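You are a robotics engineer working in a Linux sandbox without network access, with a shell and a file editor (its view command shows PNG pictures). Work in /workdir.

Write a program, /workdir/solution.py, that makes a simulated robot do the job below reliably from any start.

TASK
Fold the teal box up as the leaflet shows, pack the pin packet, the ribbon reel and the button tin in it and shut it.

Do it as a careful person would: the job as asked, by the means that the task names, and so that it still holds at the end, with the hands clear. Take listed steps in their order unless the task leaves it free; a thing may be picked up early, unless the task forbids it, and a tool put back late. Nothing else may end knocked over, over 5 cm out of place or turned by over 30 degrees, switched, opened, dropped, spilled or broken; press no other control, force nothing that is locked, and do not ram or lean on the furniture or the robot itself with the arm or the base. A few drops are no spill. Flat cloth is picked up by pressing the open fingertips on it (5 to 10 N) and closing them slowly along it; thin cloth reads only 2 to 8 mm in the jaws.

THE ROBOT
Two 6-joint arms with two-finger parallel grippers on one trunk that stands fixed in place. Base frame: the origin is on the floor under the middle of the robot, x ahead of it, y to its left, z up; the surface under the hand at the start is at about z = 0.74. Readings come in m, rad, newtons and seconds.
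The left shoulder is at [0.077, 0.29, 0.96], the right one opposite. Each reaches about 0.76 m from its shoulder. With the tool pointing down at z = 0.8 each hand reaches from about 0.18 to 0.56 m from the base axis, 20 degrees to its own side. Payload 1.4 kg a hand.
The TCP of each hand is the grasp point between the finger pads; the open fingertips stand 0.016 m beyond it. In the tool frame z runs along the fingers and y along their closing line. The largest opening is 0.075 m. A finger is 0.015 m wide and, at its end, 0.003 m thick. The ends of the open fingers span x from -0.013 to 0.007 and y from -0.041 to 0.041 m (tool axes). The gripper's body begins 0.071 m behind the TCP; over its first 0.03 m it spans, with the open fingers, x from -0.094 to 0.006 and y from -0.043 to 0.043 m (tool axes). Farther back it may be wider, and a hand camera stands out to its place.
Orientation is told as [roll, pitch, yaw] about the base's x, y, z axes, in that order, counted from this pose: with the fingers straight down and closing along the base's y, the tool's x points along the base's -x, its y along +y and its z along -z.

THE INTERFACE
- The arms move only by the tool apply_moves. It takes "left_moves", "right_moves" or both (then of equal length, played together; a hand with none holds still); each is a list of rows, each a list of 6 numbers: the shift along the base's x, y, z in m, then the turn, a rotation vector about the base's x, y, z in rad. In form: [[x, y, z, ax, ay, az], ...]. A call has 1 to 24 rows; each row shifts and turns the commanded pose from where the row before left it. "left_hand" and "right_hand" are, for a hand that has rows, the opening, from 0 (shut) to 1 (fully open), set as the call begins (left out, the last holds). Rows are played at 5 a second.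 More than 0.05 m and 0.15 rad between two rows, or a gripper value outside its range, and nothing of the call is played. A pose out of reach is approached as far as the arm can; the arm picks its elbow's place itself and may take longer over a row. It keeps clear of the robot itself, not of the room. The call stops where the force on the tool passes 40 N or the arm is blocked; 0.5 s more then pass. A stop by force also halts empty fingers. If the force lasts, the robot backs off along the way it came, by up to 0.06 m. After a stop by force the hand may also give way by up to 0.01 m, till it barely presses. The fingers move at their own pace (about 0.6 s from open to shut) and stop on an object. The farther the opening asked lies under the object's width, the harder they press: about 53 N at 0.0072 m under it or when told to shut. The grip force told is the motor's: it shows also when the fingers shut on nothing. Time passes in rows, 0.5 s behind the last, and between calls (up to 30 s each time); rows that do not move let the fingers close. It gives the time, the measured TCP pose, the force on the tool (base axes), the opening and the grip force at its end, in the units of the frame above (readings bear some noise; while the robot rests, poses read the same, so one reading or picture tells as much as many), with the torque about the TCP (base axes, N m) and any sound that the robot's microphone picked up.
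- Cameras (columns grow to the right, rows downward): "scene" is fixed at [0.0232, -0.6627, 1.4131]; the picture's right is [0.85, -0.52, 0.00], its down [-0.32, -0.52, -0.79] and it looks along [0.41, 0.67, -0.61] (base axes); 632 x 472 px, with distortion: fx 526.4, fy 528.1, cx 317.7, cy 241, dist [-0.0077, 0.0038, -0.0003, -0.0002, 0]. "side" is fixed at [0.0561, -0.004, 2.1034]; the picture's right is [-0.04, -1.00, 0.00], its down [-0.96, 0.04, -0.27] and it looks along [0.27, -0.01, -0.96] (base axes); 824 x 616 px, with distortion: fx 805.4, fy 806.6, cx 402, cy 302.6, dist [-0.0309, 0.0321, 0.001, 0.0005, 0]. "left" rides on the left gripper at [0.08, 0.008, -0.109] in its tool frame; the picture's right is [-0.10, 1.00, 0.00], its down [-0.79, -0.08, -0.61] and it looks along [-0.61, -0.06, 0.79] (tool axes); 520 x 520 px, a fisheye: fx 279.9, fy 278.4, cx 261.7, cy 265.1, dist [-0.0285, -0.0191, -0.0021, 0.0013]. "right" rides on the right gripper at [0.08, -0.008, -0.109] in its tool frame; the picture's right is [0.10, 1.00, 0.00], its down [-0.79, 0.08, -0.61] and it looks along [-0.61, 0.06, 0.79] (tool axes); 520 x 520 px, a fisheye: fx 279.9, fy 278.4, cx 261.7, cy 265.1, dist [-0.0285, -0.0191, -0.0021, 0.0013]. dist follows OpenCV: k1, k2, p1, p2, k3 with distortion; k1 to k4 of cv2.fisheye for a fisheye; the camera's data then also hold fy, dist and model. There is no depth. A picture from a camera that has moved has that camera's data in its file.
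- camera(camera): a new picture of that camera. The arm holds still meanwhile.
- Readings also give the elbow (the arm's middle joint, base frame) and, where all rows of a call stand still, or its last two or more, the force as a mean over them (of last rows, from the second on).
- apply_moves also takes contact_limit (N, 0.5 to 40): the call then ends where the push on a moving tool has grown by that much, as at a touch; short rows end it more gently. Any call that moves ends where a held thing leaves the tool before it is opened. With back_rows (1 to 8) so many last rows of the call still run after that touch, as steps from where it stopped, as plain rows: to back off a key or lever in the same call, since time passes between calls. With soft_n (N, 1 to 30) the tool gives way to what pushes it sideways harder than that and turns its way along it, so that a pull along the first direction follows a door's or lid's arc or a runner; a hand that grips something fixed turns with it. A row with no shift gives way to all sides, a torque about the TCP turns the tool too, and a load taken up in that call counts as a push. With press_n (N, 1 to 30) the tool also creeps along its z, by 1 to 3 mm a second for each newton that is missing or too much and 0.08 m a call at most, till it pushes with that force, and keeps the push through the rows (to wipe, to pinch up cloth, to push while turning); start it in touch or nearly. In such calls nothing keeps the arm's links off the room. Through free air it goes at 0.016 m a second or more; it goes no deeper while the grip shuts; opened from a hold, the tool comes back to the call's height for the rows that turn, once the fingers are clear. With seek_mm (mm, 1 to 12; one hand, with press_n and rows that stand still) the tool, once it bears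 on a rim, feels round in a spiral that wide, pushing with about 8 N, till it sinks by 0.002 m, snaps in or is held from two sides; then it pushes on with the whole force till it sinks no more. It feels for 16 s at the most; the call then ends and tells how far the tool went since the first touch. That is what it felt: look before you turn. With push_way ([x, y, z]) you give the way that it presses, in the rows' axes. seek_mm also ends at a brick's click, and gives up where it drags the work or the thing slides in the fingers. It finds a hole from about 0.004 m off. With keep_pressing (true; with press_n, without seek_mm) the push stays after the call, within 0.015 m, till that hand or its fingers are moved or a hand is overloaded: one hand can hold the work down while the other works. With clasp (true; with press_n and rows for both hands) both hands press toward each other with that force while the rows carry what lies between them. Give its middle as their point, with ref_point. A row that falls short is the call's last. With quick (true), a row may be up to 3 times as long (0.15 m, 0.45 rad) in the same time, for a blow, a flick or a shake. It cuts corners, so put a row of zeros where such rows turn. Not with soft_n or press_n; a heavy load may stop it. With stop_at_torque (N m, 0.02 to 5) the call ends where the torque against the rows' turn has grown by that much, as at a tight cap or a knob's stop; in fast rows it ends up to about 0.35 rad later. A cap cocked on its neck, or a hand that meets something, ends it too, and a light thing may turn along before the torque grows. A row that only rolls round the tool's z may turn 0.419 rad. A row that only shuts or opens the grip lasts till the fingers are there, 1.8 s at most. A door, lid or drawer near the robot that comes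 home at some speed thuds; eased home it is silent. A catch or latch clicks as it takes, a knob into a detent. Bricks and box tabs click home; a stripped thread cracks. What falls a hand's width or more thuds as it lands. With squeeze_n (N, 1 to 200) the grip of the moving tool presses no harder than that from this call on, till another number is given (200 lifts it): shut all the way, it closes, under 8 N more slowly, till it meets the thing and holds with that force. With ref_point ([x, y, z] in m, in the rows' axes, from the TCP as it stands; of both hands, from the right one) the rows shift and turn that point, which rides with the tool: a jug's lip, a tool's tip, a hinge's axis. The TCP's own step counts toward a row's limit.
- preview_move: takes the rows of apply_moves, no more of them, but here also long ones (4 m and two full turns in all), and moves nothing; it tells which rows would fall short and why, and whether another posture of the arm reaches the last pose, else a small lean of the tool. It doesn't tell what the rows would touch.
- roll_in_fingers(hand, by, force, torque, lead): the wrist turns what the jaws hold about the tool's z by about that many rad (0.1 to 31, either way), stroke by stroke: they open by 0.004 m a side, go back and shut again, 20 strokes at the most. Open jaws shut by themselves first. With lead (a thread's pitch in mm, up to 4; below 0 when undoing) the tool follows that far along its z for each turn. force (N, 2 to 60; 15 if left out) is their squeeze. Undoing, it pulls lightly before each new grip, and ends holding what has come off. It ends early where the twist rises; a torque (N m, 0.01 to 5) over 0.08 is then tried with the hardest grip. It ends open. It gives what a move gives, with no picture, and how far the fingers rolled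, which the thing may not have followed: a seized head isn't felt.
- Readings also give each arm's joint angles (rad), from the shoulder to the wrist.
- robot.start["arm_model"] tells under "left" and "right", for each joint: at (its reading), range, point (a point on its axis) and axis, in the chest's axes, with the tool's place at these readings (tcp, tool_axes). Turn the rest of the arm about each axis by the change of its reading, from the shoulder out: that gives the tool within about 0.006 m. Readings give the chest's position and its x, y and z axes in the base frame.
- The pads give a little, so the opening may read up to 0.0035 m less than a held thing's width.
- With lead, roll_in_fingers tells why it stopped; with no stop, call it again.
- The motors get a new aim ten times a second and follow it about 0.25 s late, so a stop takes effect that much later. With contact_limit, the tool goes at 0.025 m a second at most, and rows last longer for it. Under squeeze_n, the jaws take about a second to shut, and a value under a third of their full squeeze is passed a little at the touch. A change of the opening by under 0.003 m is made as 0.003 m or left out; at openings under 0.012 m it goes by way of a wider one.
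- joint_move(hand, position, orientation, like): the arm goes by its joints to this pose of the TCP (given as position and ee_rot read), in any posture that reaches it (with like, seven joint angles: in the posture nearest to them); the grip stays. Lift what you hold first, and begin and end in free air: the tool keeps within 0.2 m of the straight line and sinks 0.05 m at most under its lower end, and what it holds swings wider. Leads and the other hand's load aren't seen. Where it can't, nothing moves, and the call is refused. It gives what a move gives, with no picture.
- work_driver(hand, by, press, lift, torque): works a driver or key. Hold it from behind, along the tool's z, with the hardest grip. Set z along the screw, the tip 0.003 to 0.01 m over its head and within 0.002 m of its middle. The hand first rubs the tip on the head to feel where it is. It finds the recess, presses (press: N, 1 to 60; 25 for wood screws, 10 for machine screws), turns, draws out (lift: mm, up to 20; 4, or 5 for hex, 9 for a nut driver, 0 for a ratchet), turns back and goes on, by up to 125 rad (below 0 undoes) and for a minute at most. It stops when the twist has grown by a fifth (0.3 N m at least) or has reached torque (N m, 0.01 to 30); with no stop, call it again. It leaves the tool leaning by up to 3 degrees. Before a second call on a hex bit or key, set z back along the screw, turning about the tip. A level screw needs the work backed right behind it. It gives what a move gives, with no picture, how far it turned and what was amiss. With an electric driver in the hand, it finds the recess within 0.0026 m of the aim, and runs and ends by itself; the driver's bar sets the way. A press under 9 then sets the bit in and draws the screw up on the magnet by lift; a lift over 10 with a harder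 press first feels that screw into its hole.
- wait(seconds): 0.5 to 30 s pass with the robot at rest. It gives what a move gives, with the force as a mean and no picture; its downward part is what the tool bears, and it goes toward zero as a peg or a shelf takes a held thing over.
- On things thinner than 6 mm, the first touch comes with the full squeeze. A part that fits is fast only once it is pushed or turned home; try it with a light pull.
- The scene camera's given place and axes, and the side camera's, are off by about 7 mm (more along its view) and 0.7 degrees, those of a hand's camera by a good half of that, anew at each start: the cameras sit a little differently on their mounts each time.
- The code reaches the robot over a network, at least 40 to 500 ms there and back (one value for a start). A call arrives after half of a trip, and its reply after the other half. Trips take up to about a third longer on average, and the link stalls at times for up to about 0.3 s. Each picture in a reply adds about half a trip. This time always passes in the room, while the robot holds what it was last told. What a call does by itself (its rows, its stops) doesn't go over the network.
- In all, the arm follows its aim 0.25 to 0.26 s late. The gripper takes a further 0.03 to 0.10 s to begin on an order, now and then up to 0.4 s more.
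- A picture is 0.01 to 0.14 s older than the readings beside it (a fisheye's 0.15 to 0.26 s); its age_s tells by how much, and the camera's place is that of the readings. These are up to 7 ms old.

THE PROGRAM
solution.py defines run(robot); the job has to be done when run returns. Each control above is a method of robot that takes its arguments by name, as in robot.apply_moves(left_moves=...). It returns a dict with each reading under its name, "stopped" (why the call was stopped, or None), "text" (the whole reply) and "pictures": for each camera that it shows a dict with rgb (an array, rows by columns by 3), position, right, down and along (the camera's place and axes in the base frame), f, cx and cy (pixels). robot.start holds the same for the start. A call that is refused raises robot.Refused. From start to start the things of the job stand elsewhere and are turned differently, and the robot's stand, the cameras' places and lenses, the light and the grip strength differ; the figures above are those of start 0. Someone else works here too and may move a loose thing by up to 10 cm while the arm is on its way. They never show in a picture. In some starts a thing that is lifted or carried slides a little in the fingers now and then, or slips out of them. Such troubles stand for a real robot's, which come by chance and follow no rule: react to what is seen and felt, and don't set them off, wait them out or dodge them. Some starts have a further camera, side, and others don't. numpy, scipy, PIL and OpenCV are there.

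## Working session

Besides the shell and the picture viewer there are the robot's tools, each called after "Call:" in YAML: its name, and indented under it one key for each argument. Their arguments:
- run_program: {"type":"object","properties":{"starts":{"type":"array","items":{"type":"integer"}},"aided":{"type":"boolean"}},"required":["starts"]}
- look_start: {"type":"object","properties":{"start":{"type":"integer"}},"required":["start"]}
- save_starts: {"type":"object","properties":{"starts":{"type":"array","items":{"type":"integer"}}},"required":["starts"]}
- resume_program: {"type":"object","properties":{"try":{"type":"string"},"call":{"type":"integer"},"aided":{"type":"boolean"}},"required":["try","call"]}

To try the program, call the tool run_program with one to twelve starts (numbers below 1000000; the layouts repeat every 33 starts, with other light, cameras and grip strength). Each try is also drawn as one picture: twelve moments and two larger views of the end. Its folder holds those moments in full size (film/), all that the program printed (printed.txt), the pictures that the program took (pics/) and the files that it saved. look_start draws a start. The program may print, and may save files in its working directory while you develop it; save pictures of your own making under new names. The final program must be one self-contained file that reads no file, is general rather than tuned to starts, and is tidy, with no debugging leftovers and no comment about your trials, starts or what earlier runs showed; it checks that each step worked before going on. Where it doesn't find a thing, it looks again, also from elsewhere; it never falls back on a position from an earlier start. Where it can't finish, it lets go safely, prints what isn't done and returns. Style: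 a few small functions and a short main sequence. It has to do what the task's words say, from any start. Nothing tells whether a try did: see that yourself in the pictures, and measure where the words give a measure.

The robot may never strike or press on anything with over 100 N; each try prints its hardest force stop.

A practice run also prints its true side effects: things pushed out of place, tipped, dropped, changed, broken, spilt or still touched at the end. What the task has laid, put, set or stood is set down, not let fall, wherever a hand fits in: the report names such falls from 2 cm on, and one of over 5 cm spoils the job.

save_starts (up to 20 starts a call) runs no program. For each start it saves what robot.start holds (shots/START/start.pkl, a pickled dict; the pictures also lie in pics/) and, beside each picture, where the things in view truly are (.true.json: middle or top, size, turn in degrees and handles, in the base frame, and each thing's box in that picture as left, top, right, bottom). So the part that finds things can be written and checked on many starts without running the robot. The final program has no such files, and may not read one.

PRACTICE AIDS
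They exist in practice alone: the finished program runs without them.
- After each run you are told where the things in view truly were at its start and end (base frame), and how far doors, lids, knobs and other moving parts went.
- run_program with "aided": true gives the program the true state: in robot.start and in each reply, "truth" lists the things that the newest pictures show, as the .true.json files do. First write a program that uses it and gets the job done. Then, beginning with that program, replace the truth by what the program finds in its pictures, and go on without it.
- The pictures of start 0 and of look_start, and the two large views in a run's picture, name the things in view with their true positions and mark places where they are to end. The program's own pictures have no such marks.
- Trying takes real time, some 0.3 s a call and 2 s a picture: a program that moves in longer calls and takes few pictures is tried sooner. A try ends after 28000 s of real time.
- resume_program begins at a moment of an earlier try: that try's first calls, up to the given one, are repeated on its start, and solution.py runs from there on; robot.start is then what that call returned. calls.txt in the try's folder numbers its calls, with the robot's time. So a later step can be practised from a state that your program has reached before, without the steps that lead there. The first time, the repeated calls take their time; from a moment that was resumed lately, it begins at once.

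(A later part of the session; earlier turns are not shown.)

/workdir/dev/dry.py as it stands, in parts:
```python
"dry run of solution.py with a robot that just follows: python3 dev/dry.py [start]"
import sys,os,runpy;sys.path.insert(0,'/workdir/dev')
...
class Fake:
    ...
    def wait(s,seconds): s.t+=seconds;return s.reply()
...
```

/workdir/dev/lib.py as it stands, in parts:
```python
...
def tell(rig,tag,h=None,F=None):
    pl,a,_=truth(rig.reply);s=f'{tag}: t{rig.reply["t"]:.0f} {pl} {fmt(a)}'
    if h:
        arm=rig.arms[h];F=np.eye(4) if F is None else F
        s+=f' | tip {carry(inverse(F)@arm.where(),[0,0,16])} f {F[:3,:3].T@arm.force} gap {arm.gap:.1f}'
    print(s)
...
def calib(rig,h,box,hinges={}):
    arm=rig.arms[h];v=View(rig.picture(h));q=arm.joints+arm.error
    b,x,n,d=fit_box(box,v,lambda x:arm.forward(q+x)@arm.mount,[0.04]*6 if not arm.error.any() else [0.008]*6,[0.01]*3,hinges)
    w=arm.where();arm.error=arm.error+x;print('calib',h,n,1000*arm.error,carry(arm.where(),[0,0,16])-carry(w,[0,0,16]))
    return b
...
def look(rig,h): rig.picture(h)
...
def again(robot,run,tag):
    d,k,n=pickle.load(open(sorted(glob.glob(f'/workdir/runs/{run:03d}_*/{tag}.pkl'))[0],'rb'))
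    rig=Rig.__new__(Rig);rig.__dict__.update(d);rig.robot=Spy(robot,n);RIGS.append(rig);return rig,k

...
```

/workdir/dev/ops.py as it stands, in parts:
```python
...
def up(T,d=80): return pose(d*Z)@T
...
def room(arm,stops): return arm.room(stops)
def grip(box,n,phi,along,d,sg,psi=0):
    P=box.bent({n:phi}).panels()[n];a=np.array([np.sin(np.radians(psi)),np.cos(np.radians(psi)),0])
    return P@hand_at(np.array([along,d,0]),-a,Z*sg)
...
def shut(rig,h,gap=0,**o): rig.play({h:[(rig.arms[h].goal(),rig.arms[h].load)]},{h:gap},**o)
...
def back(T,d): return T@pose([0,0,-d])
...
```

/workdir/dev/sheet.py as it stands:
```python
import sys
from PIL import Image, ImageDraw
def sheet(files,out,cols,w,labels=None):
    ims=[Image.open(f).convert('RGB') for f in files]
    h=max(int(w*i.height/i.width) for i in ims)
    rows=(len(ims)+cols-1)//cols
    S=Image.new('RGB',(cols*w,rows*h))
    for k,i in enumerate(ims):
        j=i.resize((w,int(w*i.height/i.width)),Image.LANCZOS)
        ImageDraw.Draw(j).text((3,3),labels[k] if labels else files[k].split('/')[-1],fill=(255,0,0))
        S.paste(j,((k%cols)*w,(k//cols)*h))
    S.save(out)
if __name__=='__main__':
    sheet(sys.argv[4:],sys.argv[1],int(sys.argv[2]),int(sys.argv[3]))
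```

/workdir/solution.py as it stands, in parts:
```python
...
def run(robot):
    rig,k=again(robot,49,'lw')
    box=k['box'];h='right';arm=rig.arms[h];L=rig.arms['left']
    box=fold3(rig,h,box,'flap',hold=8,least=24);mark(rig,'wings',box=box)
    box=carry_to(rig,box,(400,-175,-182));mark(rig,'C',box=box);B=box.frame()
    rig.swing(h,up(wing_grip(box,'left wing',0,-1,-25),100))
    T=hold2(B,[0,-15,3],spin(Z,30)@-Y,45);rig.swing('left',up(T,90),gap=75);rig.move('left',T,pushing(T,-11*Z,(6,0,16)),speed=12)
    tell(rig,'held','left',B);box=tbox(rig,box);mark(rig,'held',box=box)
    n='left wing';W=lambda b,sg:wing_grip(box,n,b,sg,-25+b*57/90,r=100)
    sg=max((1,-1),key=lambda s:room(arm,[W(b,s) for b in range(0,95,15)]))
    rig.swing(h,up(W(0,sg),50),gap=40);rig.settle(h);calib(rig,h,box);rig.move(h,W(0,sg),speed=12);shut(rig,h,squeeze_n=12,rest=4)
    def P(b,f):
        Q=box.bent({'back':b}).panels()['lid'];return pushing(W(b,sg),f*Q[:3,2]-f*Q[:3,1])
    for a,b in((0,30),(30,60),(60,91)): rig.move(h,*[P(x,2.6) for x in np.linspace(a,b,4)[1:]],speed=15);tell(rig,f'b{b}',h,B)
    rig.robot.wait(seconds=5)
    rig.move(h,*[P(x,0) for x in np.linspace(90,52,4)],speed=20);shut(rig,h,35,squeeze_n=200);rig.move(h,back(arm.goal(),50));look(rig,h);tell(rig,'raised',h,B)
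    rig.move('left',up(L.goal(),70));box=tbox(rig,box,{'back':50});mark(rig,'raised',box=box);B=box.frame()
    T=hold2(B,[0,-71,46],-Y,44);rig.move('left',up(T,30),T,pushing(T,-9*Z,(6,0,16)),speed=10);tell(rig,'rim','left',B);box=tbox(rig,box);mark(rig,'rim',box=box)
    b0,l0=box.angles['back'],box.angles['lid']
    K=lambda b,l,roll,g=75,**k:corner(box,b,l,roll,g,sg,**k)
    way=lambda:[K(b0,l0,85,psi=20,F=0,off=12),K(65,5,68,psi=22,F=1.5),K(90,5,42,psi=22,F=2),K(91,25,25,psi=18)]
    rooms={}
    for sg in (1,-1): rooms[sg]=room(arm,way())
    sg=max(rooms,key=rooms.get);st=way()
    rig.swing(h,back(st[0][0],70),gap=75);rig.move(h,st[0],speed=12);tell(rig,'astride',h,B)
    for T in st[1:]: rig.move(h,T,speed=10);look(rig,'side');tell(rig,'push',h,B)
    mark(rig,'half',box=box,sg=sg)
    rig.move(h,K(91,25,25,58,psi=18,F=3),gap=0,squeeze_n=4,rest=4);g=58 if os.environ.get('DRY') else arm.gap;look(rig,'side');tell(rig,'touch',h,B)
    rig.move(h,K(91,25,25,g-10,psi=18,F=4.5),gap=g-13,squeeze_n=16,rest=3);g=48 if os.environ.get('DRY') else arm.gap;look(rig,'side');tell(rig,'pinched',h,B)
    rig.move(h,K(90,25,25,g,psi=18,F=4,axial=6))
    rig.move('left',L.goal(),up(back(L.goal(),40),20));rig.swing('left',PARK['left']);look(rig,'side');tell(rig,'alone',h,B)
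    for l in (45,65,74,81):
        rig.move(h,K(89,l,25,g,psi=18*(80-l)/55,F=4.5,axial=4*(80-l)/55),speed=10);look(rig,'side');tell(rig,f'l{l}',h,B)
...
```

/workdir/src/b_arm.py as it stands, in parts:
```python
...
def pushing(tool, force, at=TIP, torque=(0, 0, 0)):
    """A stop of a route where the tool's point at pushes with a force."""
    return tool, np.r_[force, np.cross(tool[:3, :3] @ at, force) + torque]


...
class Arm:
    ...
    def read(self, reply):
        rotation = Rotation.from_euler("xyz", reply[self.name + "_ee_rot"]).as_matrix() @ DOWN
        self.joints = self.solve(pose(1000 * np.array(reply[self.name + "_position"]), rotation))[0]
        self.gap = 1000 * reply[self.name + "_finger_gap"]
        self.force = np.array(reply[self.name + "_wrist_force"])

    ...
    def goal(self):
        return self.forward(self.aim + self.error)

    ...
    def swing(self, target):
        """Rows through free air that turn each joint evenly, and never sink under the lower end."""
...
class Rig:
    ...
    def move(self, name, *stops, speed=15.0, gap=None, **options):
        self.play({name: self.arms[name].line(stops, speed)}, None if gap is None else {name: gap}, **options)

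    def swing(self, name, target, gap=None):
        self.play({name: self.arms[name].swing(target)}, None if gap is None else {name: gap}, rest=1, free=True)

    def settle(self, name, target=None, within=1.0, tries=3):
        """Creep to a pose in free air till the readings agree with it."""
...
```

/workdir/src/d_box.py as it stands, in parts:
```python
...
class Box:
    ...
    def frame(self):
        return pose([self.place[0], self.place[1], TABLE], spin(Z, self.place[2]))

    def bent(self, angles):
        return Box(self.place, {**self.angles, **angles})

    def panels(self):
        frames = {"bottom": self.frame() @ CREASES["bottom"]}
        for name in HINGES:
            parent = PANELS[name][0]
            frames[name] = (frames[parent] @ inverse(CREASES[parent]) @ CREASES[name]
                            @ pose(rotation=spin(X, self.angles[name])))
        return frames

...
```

Call:
resume_program:
  try: "049_start26"
  call: 250
  aided: true

```text
start 26: the program ran to its end; ended at 799 s after 99 calls; force stops 0; side effects: none; picture: runs/051_start26/film.png
truly, at the start (base frame, m): teal box middle [0.429, -0.182, 0.741], turned -87.0 degrees; pin packet middle [0.438, 0.128, 0.756], turned -87.0 degrees; teal box inside top [0.431, -0.182, 0.743], turned -87.0 degrees; ribbon reel middle [0.363, 0.122, 0.756], turned 90.0 degrees; button tin middle [0.287, 0.131, 0.756], turned -98.0 degrees; teal box left front ear middle [0.323, -0.085, 0.741], turned to -0.0 degrees (shut 90.0, open 0.0); goods tray middle [0.363, 0.127, 0.745], turned -90.0 degrees; teal box wall top middle [0.306, -0.189, 0.741], turned to -0.0 degrees (shut 90.0, open 0.0); teal box front wall middle [0.331, -0.188, 0.741], turned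 to -0.0 degrees (shut 90.0, open 0.0); teal box inner wall middle [0.282, -0.191, 0.741], turned to 0.0 degrees (shut 90.0, open 0.0); teal box left side middle [0.423, -0.079, 0.741], turned to 0.0 degrees (shut 90.0, open 0.0); teal box right front ear middle [0.335, -0.291, 0.741], turned to -0.0 degrees (shut 90.0, open 0.0); teal box right side middle [0.435, -0.285, 0.741], turned to 0.0 degrees (shut 90.0, open 0.0); teal box left back ear middle [0.521, -0.074, 0.741], turned to 0.0 degrees (shut 90.0, open 0.0); teal box back wall middle [0.527, -0.177, 0.741], turned to -0.0 degrees (shut 90.0, open 0.0); teal box right back ear middle [0.533, -0.28, 0.741], turned to 0.0 degrees (shut 90.0, open 0.0)
truly, at the end (base frame, m): teal box middle [0.394, -0.146, 0.741], turned -177.0 degrees; pin packet middle [0.438, 0.128, 0.756], turned -87.0 degrees; teal box inside top [0.394, -0.147, 0.743], turned -177.0 degrees; ribbon reel middle [0.363, 0.122, 0.756], turned 90.0 degrees; button tin middle [0.287, 0.131, 0.756], turned -98.0 degrees; teal box wall top middle [0.391, -0.072, 0.785], turned to 78.3 degrees (shut 90.0, open 0.0); teal box inner wall middle [0.391, -0.076, 0.765], turned to 100.6 degrees (shut 90.0, open 0.0); teal box front wall middle [0.391, -0.069, 0.763], turned to 89.5 degrees (shut 90.0, open 0.0); teal box right side middle [0.312, -0.149, 0.763], turned to 88.5 degrees (shut 90.0, open 0.0); teal box left side middle [0.476, -0.142, 0.763], turned to 88.4 degrees (shut 90.0, open 0.0); teal box right back ear middle [0.34, -0.225, 0.764], turned to 80.6 degrees (shut 90.0, open 0.0); teal box left back ear middle [0.456, -0.22, 0.764], turned to 80.5 degrees (shut 90.0, open 0.0); teal box back wall middle [0.399, -0.241, 0.751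], turned to 26.6 degrees (shut 90.0, open 0.0); goods tray middle [0.363, 0.127, 0.745], turned -90.0 degrees; teal box right lid wing middle [0.329, -0.322, 0.81], turned to 103.0 degrees (shut 90.0, open 0.0); teal box lid middle [0.403, -0.323, 0.795], turned to 1.9 degrees (shut 90.0, open 0.0)
truly, parts that move: teal box left front ear turns from 90 (shut) to 0 (open) degrees: -0 at the start, -0 to -0 on the way, -0 at the end; teal box wall top turns from 90 (shut) to 0 (open) degrees: -0 at the start, -0 to 78.3 on the way, 78.3 at the end; teal box front wall turns from 90 (shut) to 0 (open) degrees: -0 at the start, -0 to 90.2 on the way, 89.5 at the end; teal box inner wall turns from 90 (shut) to 0 (open) degrees: 0 at the start, 0 to 100.6 on the way, 100.6 at the end; teal box left side turns from 90 (shut) to 0 (open) degrees: 0 at the start, 0 to 89.1 on the way, 88.4 at the end; teal box right front ear turns from 90 (shut) to 0 (open) degrees: -0 at the start, -0 to 89.5 on the way, 89.5 at the end; teal box right side turns from 90 (shut) to 0 (open) degrees: 0 at the start, 0 to 89.1 on the way, 88.5 at the end; teal box left back ear turns from 90 (shut) to 0 (open) degrees: 0 at the start, 0 to 88.7 on the way, 80.5 at the end
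 2.7
raised: t729 [ 404. -160. -180.  741.    0.] F89 Rim78 In101 B37 Lid5 Fl6 LS88 LB83 LW88 RS88 RB83 | tip [-79.5 141.4 176.9] f [ 0.4  0.2 -0.5] gap 34.7
mark raised: call 316
rim: t736 [ 394. -145. -177.  741.    0.] F90 Rim78 In101 B35 Lid4 Fl6 LS88 LB83 LW88 RS88 RB83 | tip [  3.7 -67.3  46.1] f [ 2.  -1.8 13.2] gap 74.9
mark rim: call 317
astride: t743 [ 394. -145. -177.  741.    0.] F90 Rim78 In101 B24 Fl6 LS88 LW88 RS88 RB81 RW103 | tip [  3.7 171.1 113.5] f [-1.6  1.7  0.1] gap 74.7
push: t746 [ 394. -145. -177.  741.    0.] F90 Rim78 In101 B25 Lid2 LS88 LB80 LW88 RS88 RB81 RW103 | tip [  1.8  93.  167.9] f [-2.4  0.9 -0.1] gap 74.7
push: t748 [ 394. -145. -177.  741.    0.] F90 Rim78 In101 B26 Lid2 LS88 LB80 RS88 RB81 RW103 | tip [  5.8  32.5 175.8] f [-1.6  1.4  0.4] gap 74.7
push: t750 [ 394. -145. -177.  741.    0.] F90 Rim78 In101 B26 Lid2 LS88 LB80 RS88 RB81 RW103 | tip [  6.1  -6.1 156.2] f [ 1.9  0.6 -0.2] gap 74.7
mark half: call 325
touch: t753 [ 394. -145. -177.  741.    0.] F90 Rim78 In101 B26 Lid2 LS88 LB80 RS88 RB81 RW103 | tip [  8.5   1.6 146.8] f [-0.4  0.   0.8] gap 52.7
pinched: t755 [ 394. -145. -177.  741.    0.] F90 Rim78 In101 B27 Lid2 LS88 LB80 RS88 RB81 RW103 | tip [ 11.5   3.5 142.5] f [0.  0.  0.1] gap 40.7
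alone: t764 [ 394. -146. -177.  741.    0.] F90 Rim78 In101 B27 Lid2 LS88 LB80 LW89 RS88 RB81 RW103 | tip [ 23.9  19.6 123.6] f [ 1.  -0.2  1.6] gap 40.7
l45: t766 [ 394. -146. -177.  741.    0.] F90 Rim78 In101 B27 Lid2 LS88 LB80 LW89 RS88 RB81 RW103 | tip [  9.1 -14.4 111.5] f [ 1.9  0.5 -0.7] gap 40.7
l65: t769 [ 394. -146. -177.  741.    0.] F90 Rim78 In101 B27 Lid2 LS88 LB80 LW89 RS88 RB81 RW103 | tip [  3.1 -41.1  76.6] f [1.9 0.7 0.6] gap 40.7
l74: t771 [ 394. -146. -177.  741.    0.] F90 Rim78 In101 B27 Lid2 LS88 LB80 RS88 RB81 RW103 | tip [  1.7 -46.6  59.3] f [ 2.7  2.3 -0.2] gap 40.7
l81: t773 [ 394. -146. -177.  741.    0.] F90 Rim78 In101 B27 Lid2 LS88 LB80 RS88 RB81 RW103 | tip [ -0.6 -53.9  41. ] f [ 2.9  1.7 -1.3] gap 40.7
opened: t775 [ 394. -146. -177.  741.    0.] F90 Rim78 In101 B27 Lid2 LS88 LB80 RS88 RB81 RW103 | tip [  3.2 -61.   52.3] f [-2.2 -1.4 -0.6] gap 74.7
home: t778 [ 394. -146. -177.  741.    0.] F90 Rim78 In101 B27 Lid2 LS88 LB80 RS88 RB81 RW103 | tip [  9.7 -63.6  11.8] f [-0.1 -0.1  0.6] gap 74.7
end: t782 [ 394. -146. -177.  741.    0.] F90 Rim78 In101 B27 Lid2 LS88 LB80 RS88 RB81 RW103
later: t782 [ 394. -146. -177.  741.    0.] F90 Rim78 In101 B27 Lid2 LS88 LB80 RS88 RB81 RW103
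```

```bash
cd /workdir; grep -a 'stroke\|level\|calib\|tight\|open \|free' runs/051_start26/printed.txt | sed 's/ 74[0-9]\. *[0-9]*\.\]/]/; s/[LR][BSW][0-9]* //g; s/Rim7[0-9] In10.//' | cut -c1-150 | head -24
```

```text
calib right 125 [ -4.9 -36.6  65.6 -53.6 -21.2  16.4] [-2.1 -6.7 -0.6]
   level dz -0.0 roll 0.5 f 22
 tight 65.7: t625 [ 360. -341.  -29. ] In101 Fl2 | tip [2.8 2.6 1. ] f [ 0.3  1.9 17. ] gap 65.5
 stroke0 66 1>59: t627 [ 361. -340.  -29. ] In101 Fl11 | tip [ -4.6 -17.   10.9] f [-0.5  1.4 10.2] gap 37.8
 open [ -0.3 -28.4   1.6]: t629 [ 361. -339.  -29. ] In101 Fl11 | tip [-0.3  5.1  5.8] f [-2.1 -2.1 16.2] gap 74.7
 free: t631 [ 361. -339.  -29. ] In101 Fl11 | tip [ 3.8 15.6 13.4] f [-2.2 -2.5  0.3] gap 74.8
   level dz 0.3 roll 0.7 f 21
 tight 66.5: t641 [ 362. -338.  -29. ] In101 Fl11 | tip [2.4 1.3 0.7] f [-2.   1.2 15.8] gap 66.3
 stroke1 66 11>69: t644 [ 356. -350.  -30. ] In101 Fl52 | tip [ -4.7 -13.9  13.2] f [ 1.8  0.1 14.2] gap 42.5
 open [  1.9 -25.1   1.1]: t646 [ 353. -355.  -30. ] In101 Fl31 | tip [-0.5  4.4  5.8] f [-1.1 -0.7 16.2] gap 74.5
 free: t648 [ 353. -355.  -30. ] Fl31 | tip [ 5.7 14.3 15.1] f [-2.1 -1.5  0.7] gap 74.7
   level dz 0.3 roll -0.2 f 22
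 stroke2 64 31>113: t660 [ 354. -354.  -30. ] In101 Fl105 | tip [ -7.  -21.6  11.9] f [0.8 4.2 8.8] gap 35.9
 open [ -1.3 -31.4   1.3]: t671 [ 354. -355.  -30. ] In101 Fl72 | tip [-0.4 -0.   5.7] f [-0.8 -0.4 15.9] gap 74.8
 free: t673 [ 354. -355.  -30. ] In101 Fl72 | tip [ 0.6  3.  60. ] f [-2.1 -1.  -0.3] gap 75.0
calib right 104 [-18.1 -67.2  94.6 -88.  -15.7  -6.6] [ 1.5 -8.3  3.7]
```

```bash
cd /workdir; grep -a 'carr\|held\|^b[369]' runs/051_start26/printed.txt | sed 's/ 74[0-9]\. *[0-9]*\.\]/]/; s/[LR][BS][0-9]* //g; s/Rim7[0-9] In10.//' | cut -c1-150; python3 dev/sheet.py view/a.png 3 480 $(ls runs/051_start26/film/* | sed -n '7,9p') $(ls runs/051_start26/pics/*right.png | sed -n '4,6p'); ls runs/051_start26/film
```

```text
carry left side 25 -1 21
carried: t691 [ 404. -169.  179. ] F90  LW103 RF90 RB80
held: t699 [ 404. -169.  179. ] F89  Fl72 LW103 RF90 | tip [-1.  -6.   8.7] f [ 0.7  1.8 13.9] gap 74.8
mark held: call 300
b30: t713 [ 406. -165.  180. ] F89  B23 Lid4 Fl28 LW90 | tip [-79.  189.4  82.3] f [-2.9  2.4 -3. ] gap 2.9
b60: t715 [ 406. -163. -180. ] F89  B52 Lid9 LW90 | tip [-80.7 132.1 133. ] f [-1.1  1.9 -2.4] gap 2.7
b91: t717 [ 406. -160. -179. ] F89  B81 Lid9 Fl-14 LW88 | tip [-85.   62.3 143.3] f [-0.1  4.4  3.6] gap 2.7
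00_603s.png
01_636s.png
02_636s.png
03_669s.png
04_669s.png
05_705s.png
06_705s.png
07_743s.png
08_743s.png
09_782s.png
10_782s.png
11_799s.png
```

View /workdir/view/a.png

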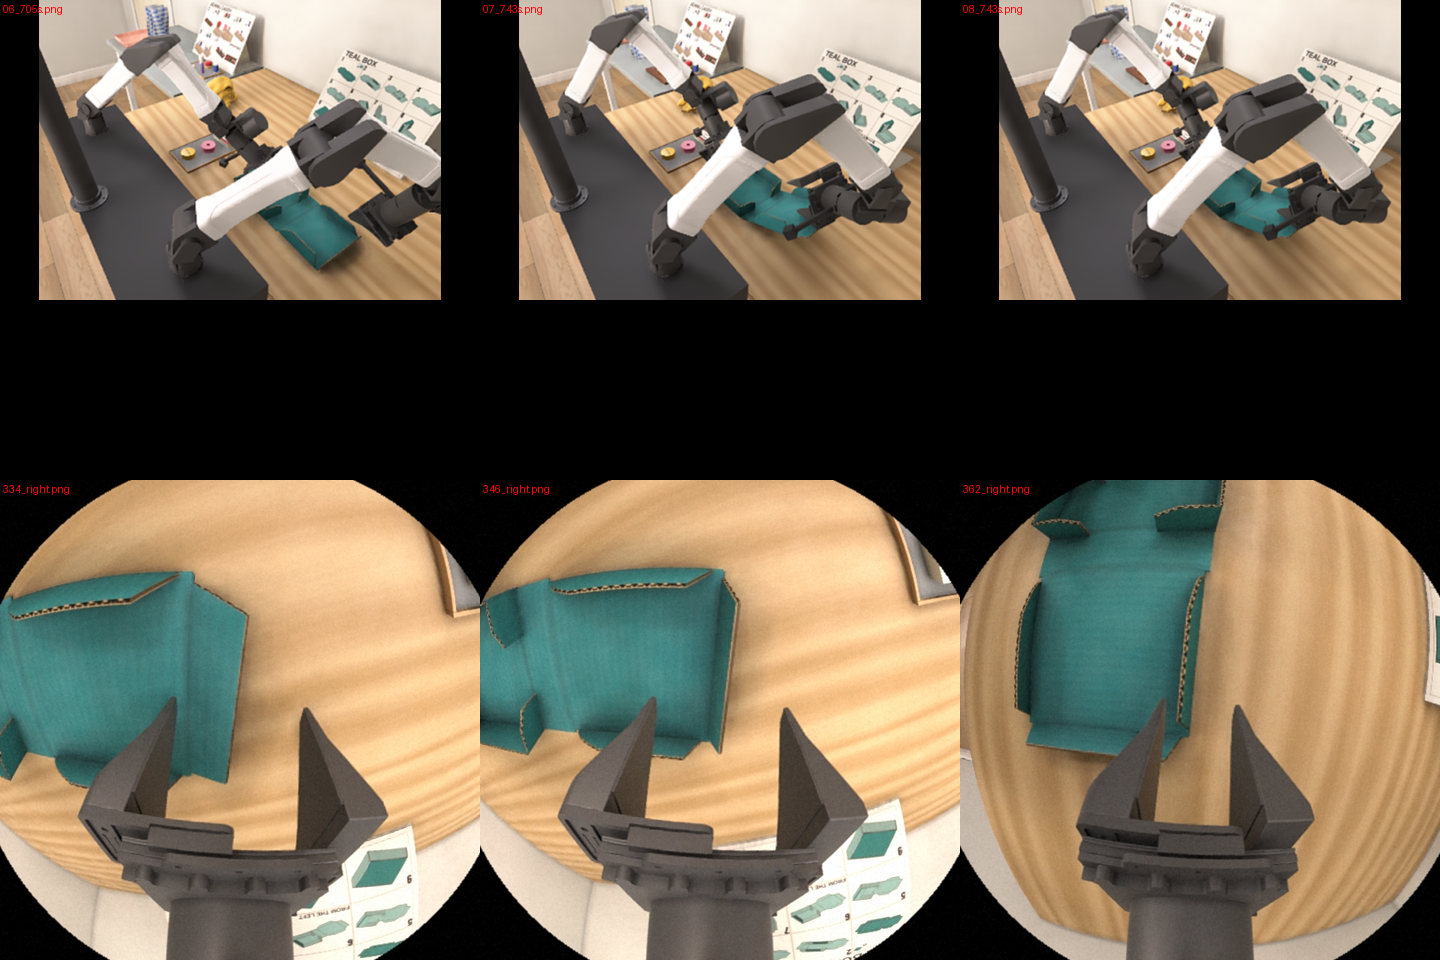

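```bash
cd /workdir; python3 - <<'E'
s=open('solution.py').read()
a=s.index("    rig,k=again");b=s.index("    rig.move('left',up(L.goal(),70))")
s=s[:a]+'''    rig,k=again(robot,51,'held')
    box=k['box'];h='right';arm=rig.arms[h];L=rig.arms['left'];B=box.frame();f=box.angles['flap']
    W=lambda b,sg:grip(box.bent({'back':b,'lid':0}),'flap',f,0,20,sg)
    sg=max((1,-1),key=lambda s:room(arm,[W(b,s) for b in range(0,80,15)]))
    rig.swing(h,back(W(0,sg),60),gap=75);rig.settle(h);calib(rig,h,box);rig.move(h,W(0,sg),speed=12,gap=40);shut(rig,h)
    def P(b,f):
        Q=box.bent({'back':b}).panels()['lid'];return pushing(W(b,sg),f*Q[:3,2]-f*Q[:3,1])
    for a,b in((0,25),(25,50),(50,75)): rig.move(h,*[P(x,1.6) for x in np.linspace(a,b,4)[1:]],speed=20);tell(rig,f'b{b}',h,B)
    rig.robot.wait(seconds=5)
    rig.move(h,*[P(x,0) for x in np.linspace(75,42,4)],speed=20);shut(rig,h,35);rig.move(h,back(arm.goal(),50));look(rig,'side');tell(rig,'raised',h,B)
'''+s[b:]
s=s.replace("rig.swing(h,back(st[0][0],70),gap=75);","rig.swing(h,up(back(st[0][0],70),40),gap=75);rig.move(h,back(st[0][0],70),free=True);rig.settle(h);calib(rig,h,box);")
open('solution.py','w').write(s)
E
python3 dev/dry.py 2>&1 | grep -av '^ *File\|\^\^\|level\|open \|free' | head -9
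```

```text
[301] 
b25: t10 room 0.23 arms 158 table 71
b50: t12 room 0.37 arms 96 table 169
   JOINTS right [ 38.  77. 122. 162.  83.  61.] -0.0871267912499345
Traceback (most recent call last):
lib.Trouble: the right hand cannot reach [ 402. -278.  938.]
```

```bash
cd /workdir; sed -i "s/'flap',f,0,20,sg)/'flap',f,0,20,sg,psi=25)/" solution.py; python3 dev/dry.py 2>&1 | grep -av '^ *File\|\^\^\|level\|open \|free' | head -9
```

```text
[301] 
b25: t10 room 0.28 arms 147 table 70
b50: t12 room 0.42 arms 81 table 168
b75: t14 room 0.48 arms 24 table 183
raised: t25 room 0.44 arms 24 table 183
rim: t31 room 0.71 arms 87 table 31
astride: t38 room 0.27 arms 161 table 142
push: t40 room 0.48 arms 153 table 148
push: t43 room 0.50 arms 94 table 178
```

Call:
resume_program:
  try: "051_start26"
  call: 300
  aided: true

```text
start 26: the program crashed; ended at 718 s after 10 calls; force stops 0; side effects: notions is still touched; notions flap is still touched; picture: runs/052_start26/film.png
truly, at the start (base frame, m): teal box middle [0.429, -0.182, 0.741], turned -87.0 degrees; pin packet middle [0.438, 0.128, 0.756], turned -87.0 degrees; teal box inside top [0.431, -0.182, 0.743], turned -87.0 degrees; ribbon reel middle [0.363, 0.122, 0.756], turned 90.0 degrees; button tin middle [0.287, 0.131, 0.756], turned -98.0 degrees; teal box left front ear middle [0.323, -0.085, 0.741], turned to -0.0 degrees (shut 90.0, open 0.0); goods tray middle [0.363, 0.127, 0.745], turned -90.0 degrees; teal box wall top middle [0.306, -0.189, 0.741], turned to -0.0 degrees (shut 90.0, open 0.0); teal box front wall middle [0.331, -0.188, 0.741], turned to -0.0 degrees (shut 90.0, open 0.0); teal box inner wall middle [0.282, -0.191, 0.741], turned to 0.0 degrees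 (shut 90.0, open 0.0); teal box left side middle [0.423, -0.079, 0.741], turned to 0.0 degrees (shut 90.0, open 0.0); teal box right front ear middle [0.335, -0.291, 0.741], turned to -0.0 degrees (shut 90.0, open 0.0); teal box right side middle [0.435, -0.285, 0.741], turned to 0.0 degrees (shut 90.0, open 0.0); teal box left back ear middle [0.521, -0.074, 0.741], turned to 0.0 degrees (shut 90.0, open 0.0); teal box back wall middle [0.527, -0.177, 0.741], turned to -0.0 degrees (shut 90.0, open 0.0); teal box right back ear middle [0.533, -0.28, 0.741], turned to 0.0 degrees (shut 90.0, open 0.0)
truly, at the end (base frame, m): teal box middle [0.407, -0.166, 0.744], turned -179.0 degrees; pin packet middle [0.438, 0.128, 0.756], turned -87.0 degrees; teal box inside top [0.407, -0.167, 0.746], turned -179.0 degrees; ribbon reel middle [0.363, 0.122, 0.756], turned 90.0 degrees; button tin middle [0.287, 0.131, 0.756], turned -98.0 degrees; teal box lid flap middle [0.408, -0.253, 0.92], turned to 46.2 degrees (shut 90.0, open 0.0); teal box inner wall middle [0.406, -0.095, 0.765], turned to 100.4 degrees (shut 90.0, open 0.0); teal box front wall middle [0.406, -0.088, 0.763], turned to 89.4 degrees (shut 90.0, open 0.0); teal box wall top middle [0.406, -0.091, 0.785], turned to 78.4 degrees (shut 90.0, open 0.0); teal box right side middle [0.325, -0.166, 0.766], turned to 88.5 degrees (shut 90.0, open 0.0); teal box left side middle [0.489, -0.164, 0.766], turned to 88.4 degrees (shut 90.0, open 0.0); teal box lid middle [0.408, -0.273, 0.838], turned to 67.1 degrees (shut 90.0, open 0.0); teal box right back ear middle [0.35, -0.243, 0.768], turned to 80.5 degrees (shut 90.0, open 0.0); teal box right lid wing middle [0.335, -0.258, 0.839], turned to 103.1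 degrees (shut 90.0, open 0.0); teal box back wall middle [0.408, -0.261, 0.757], turned to 26.4 degrees (shut 90.0, open 0.0); teal box left back ear middle [0.466, -0.242, 0.768], turned to 80.2 degrees (shut 90.0, open 0.0)
truly, parts that move: teal box left front ear turns from 90 (shut) to 0 (open) degrees: -0 at the start, -0 to -0 on the way, -0 at the end; teal box wall top turns from 90 (shut) to 0 (open) degrees: -0 at the start, -0 to 78.4 on the way, 78.4 at the end; teal box front wall turns from 90 (shut) to 0 (open) degrees: -0 at the start, -0 to 89.5 on the way, 89.4 at the end; teal box inner wall turns from 90 (shut) to 0 (open) degrees: 0 at the start, 0 to 100.6 on the way, 100.4 at the end; teal box left side turns from 90 (shut) to 0 (open) degrees: 0 at the start, 0 to 89.1 on the way, 88.4 at the end; teal box right front ear turns from 90 (shut) to 0 (open) degrees: -0 at the start, -0 to -0 on the way, -0 at the end; teal box right side turns from 90 (shut) to 0 (open) degrees: 0 at the start, 0 to 89.1 on the way, 88.5 at the end; teal box left back ear turns from 90 (shut) to 0 (open) degrees: 0 at the start, 0 to 80.2 on the way, 80.2 at the end
calib right 149 [-26.1 -69.3  89.9 -93.  -24.9   3.2] [  4.2 -12.5   6.4]
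b25: t713 [ 405. -168.  179.  744.    2.] F89 Rim78 In101 Lid12 Fl66 LS89 LB79 LW103 RS89 RB80 RW103 | tip [  1.9 237.8 102.4] f [-2.4  1.8  0.3] gap 2.1
b50: t715 [ 406. -166.  180.  743.    1.] F89 Rim78 In101 Lid40 Fl58 LS89 LB79 LW103 RS89 RB80 RW103 | tip [ -2.4 178.8 155.9] f [-0.5  1.3 -0.6] gap 2.2
[310] the right wrist leant on something, up to 16 N
[310] stops so far: 1
[310] stopped in row 6 (right hand): the arm was blocked; the commanded pose is now the measured one
Traceback (most recent call last):
  File "solution.py", line 11, in run
    for a,b in((0,25),(25,50),(50,75)): rig.move(h,*[P(x,1.6) for x in np.linspace(a,b,4)[1:]],speed=20);tell(rig,f'b{b}',h,B)
                                        ~~~~~~~~^^^^^^^^^^^^^^^^^^^^^^^^^^^^^^^^^^^^^^^^^^^^^^^^^^^^^^^^
  File "lib", line 253, in move
  File "lib", line 247, in play
lib.Trouble: a move was cut short: stopped in row 6 (right hand): the arm was blocked; the commanded pose is now the measured one
```

```bash
cd /workdir; sed -i "s/f\*Q\[:3,2\]-f\*Q\[:3,1\])/f*Q[:3,2]+1.2*f*Q[:3,1])/; s/((0,25),(25,50),(50,75))/((0,20),(20,40),(40,60))/; s/np.linspace(75,42,4)/np.linspace(60,35,4)/" solution.py; python3 dev/dry.py 2>&1 | grep -av '^ *File\|\^\^\|level\|open \|free' | head -7
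```

```text
[301] 
b20: t10 room 0.28 arms 160 table 70
b40: t12 room 0.40 arms 108 table 154
b60: t14 room 0.46 arms 56 table 187
raised: t24 room 0.42 arms 56 table 177
rim: t31 room 0.71 arms 113 table 31
astride: t38 room 0.27 arms 185 table 142
```

Call:
resume_program:
  try: "051_start26"
  call: 300
  aided: true

```text
start 26: the program crashed; ended at 735 s after 17 calls; force stops 0; side effects: notions front is still touched; picture: runs/053_start26/film.png
truly, at the start (base frame, m): teal box middle [0.429, -0.182, 0.741], turned -87.0 degrees; pin packet middle [0.438, 0.128, 0.756], turned -87.0 degrees; teal box inside top [0.431, -0.182, 0.743], turned -87.0 degrees; ribbon reel middle [0.363, 0.122, 0.756], turned 90.0 degrees; button tin middle [0.287, 0.131, 0.756], turned -98.0 degrees; teal box left front ear middle [0.323, -0.085, 0.741], turned to -0.0 degrees (shut 90.0, open 0.0); goods tray middle [0.363, 0.127, 0.745], turned -90.0 degrees; teal box wall top middle [0.306, -0.189, 0.741], turned to -0.0 degrees (shut 90.0, open 0.0); teal box front wall middle [0.331, -0.188, 0.741], turned to -0.0 degrees (shut 90.0, open 0.0); teal box inner wall middle [0.282, -0.191, 0.741], turned to 0.0 degrees (shut 90.0, open 0.0); teal box left side middle [0.423, -0.079, 0.741], turned to 0.0 degrees (shut 90.0, open 0.0); teal box right front ear middle [0.335, -0.291, 0.741], turned to -0.0 degrees (shut 90.0, open 0.0); teal box right side middle [0.435, -0.285, 0.741], turned to 0.0 degrees (shut 90.0, open 0.0); teal box left back ear middle [0.521, -0.074, 0.741], turned to 0.0 degrees (shut 90.0, open 0.0); teal box back wall middle [0.527, -0.177, 0.741], turned to -0.0 degrees (shut 90.0, open 0.0); teal box right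 back ear middle [0.533, -0.28, 0.741], turned to 0.0 degrees (shut 90.0, open 0.0)
truly, at the end (base frame, m): teal box middle [0.396, -0.147, 0.741], turned -176.0 degrees; pin packet middle [0.438, 0.128, 0.756], turned -87.0 degrees; teal box inside top [0.397, -0.149, 0.743], turned -176.0 degrees; ribbon reel middle [0.363, 0.122, 0.756], turned 90.0 degrees; button tin middle [0.287, 0.131, 0.756], turned -98.0 degrees; teal box wall top middle [0.392, -0.074, 0.785], turned to 78.3 degrees (shut 90.0, open 0.0); teal box front wall middle [0.391, -0.071, 0.763], turned to 89.5 degrees (shut 90.0, open 0.0); teal box inner wall middle [0.392, -0.078, 0.765], turned to 100.5 degrees (shut 90.0, open 0.0); teal box right front ear middle [0.337, -0.078, 0.764], turned to 89.7 degrees (shut 90.0, open 0.0); teal box lid flap middle [0.413, -0.393, 0.831], turned to 65.6 degrees (shut 90.0, open 0.0); teal box right side middle [0.315, -0.153, 0.763], turned to 88.4 degrees (shut 90.0, open 0.0); teal box left side middle [0.478, -0.142, 0.763], turned to 88.4 degrees (shut 90.0, open 0.0); teal box right lid wing middle [0.335, -0.33, 0.798], turned to 103.1 degrees (shut 90.0, open 0.0); teal box lid middle [0.409, -0.33, 0.782], turned to 15.7 degrees (shut 90.0, open 0.0); teal box right back ear middle [0.344, -0.228, 0.764], turned to 80.5 degrees (shut 90.0, open 0.0); teal box left lid wing middle [0.481, -0.32, 0.798], turned to 103.3 degrees (shut 90.0, open 0.0)
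truly, parts that move: teal box left front ear turns from 90 (shut) to 0 (open) degrees: -0 at the start, -0 to 89.5 on the way, 89.5 at the end; teal box wall top turns from 90 (shut) to 0 (open) degrees: -0 at the start, -0 to 78.3 on the way, 78.3 at the end; teal box front wall turns from 90 (shut) to 0 (open) degrees: -0 at the start, -0 to 89.5 on the way, 89.5 at the end; teal box inner wall turns from 90 (shut) to 0 (open) degrees: 0 at the start, 0 to 100.6 on the way, 100.5 at the end; teal box left side turns from 90 (shut) to 0 (open) degrees: 0 at the start, 0 to 89 on the way, 88.4 at the end; teal box right front ear turns from 90 (shut) to 0 (open) degrees: -0 at the start, -0 to 89.7 on the way, 89.7 at the end; teal box right side turns from 90 (shut) to 0 (open) degrees: 0 at the start, 0 to 89 on the way, 88.4 at the end; teal box left back ear turns from 90 (shut) to 0 (open) degrees: 0 at the start, 0 to 79.7 on the way, 79.6 at the end
calib right 147 [-30.7 -71.6  91.1 -87.6 -31.2   1.5] [  2.5 -12.3   7.7]
b20: t713 [ 405. -169.  179.  745.    2.] F89 Rim78 In101 Lid8 Fl67 LS89 LW103 RS89 RF90 RB80 RW103 | tip [  4.8 248.6  85.9] f [-3.1 -0.6 -0.8] gap 2.1
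b40: t715 [ 405. -169.  179.  745.    3.] F89 Rim78 In101 Lid21 Fl64 LS88 LW103 RS88 RF90 RB80 RW103 | tip [  3.8 210.9 140.1] f [-0.9 -0.3 -3.7] gap 2.2
b60: t717 [ 406. -168. -180.  745.    3.] F89 Rim78 In101 Lid43 Fl57 LS88 LW103 RS88 RF90 RB81 RW103 | tip [ -1.4 154.4 172.8] f [ 1.1  1.3 -3. ] gap 2.1
raised: t728 [ 406. -168. -180.  744.    2.] F89 Rim78 In101 B13 Fl66 LS88 LB80 RS88 RF90 RB81 RW103 | tip [ 19.1 209.3 176.1] f [ 0.  -0.1 -1.6] gap 35.1
mark raised: call 316
rim: t735 [ 396. -147. -176.  741.    0.] F90 Rim78 In100 Lid16 Fl66 LS88 LW103 RS88 RF90 RB80 RW103 | tip [  4.6 -70.3  44. ] f [-0.1 -2.  12.2] gap 74.9
mark rim: call 317
Traceback (most recent call last):
  File "solution.py", line 22, in run
    rig.swing(h,up(back(st[0][0],70),40),gap=75);rig.move(h,back(st[0][0],70),free=True);rig.settle(h);calib(rig,h,box);rig.move(h,st[0],speed=12);tell(rig,'astride',h,B)
    ~~~~~~~~~^^^^^^^^^^^^^^^^^^^^^^^^^^^^^^^^^^^
  File "lib", line 256, in swing
  File "lib", line 235, in play
  File "lib", line 169, in row
lib.Trouble: the right hand cannot reach [ 376. -408.  887.]
```

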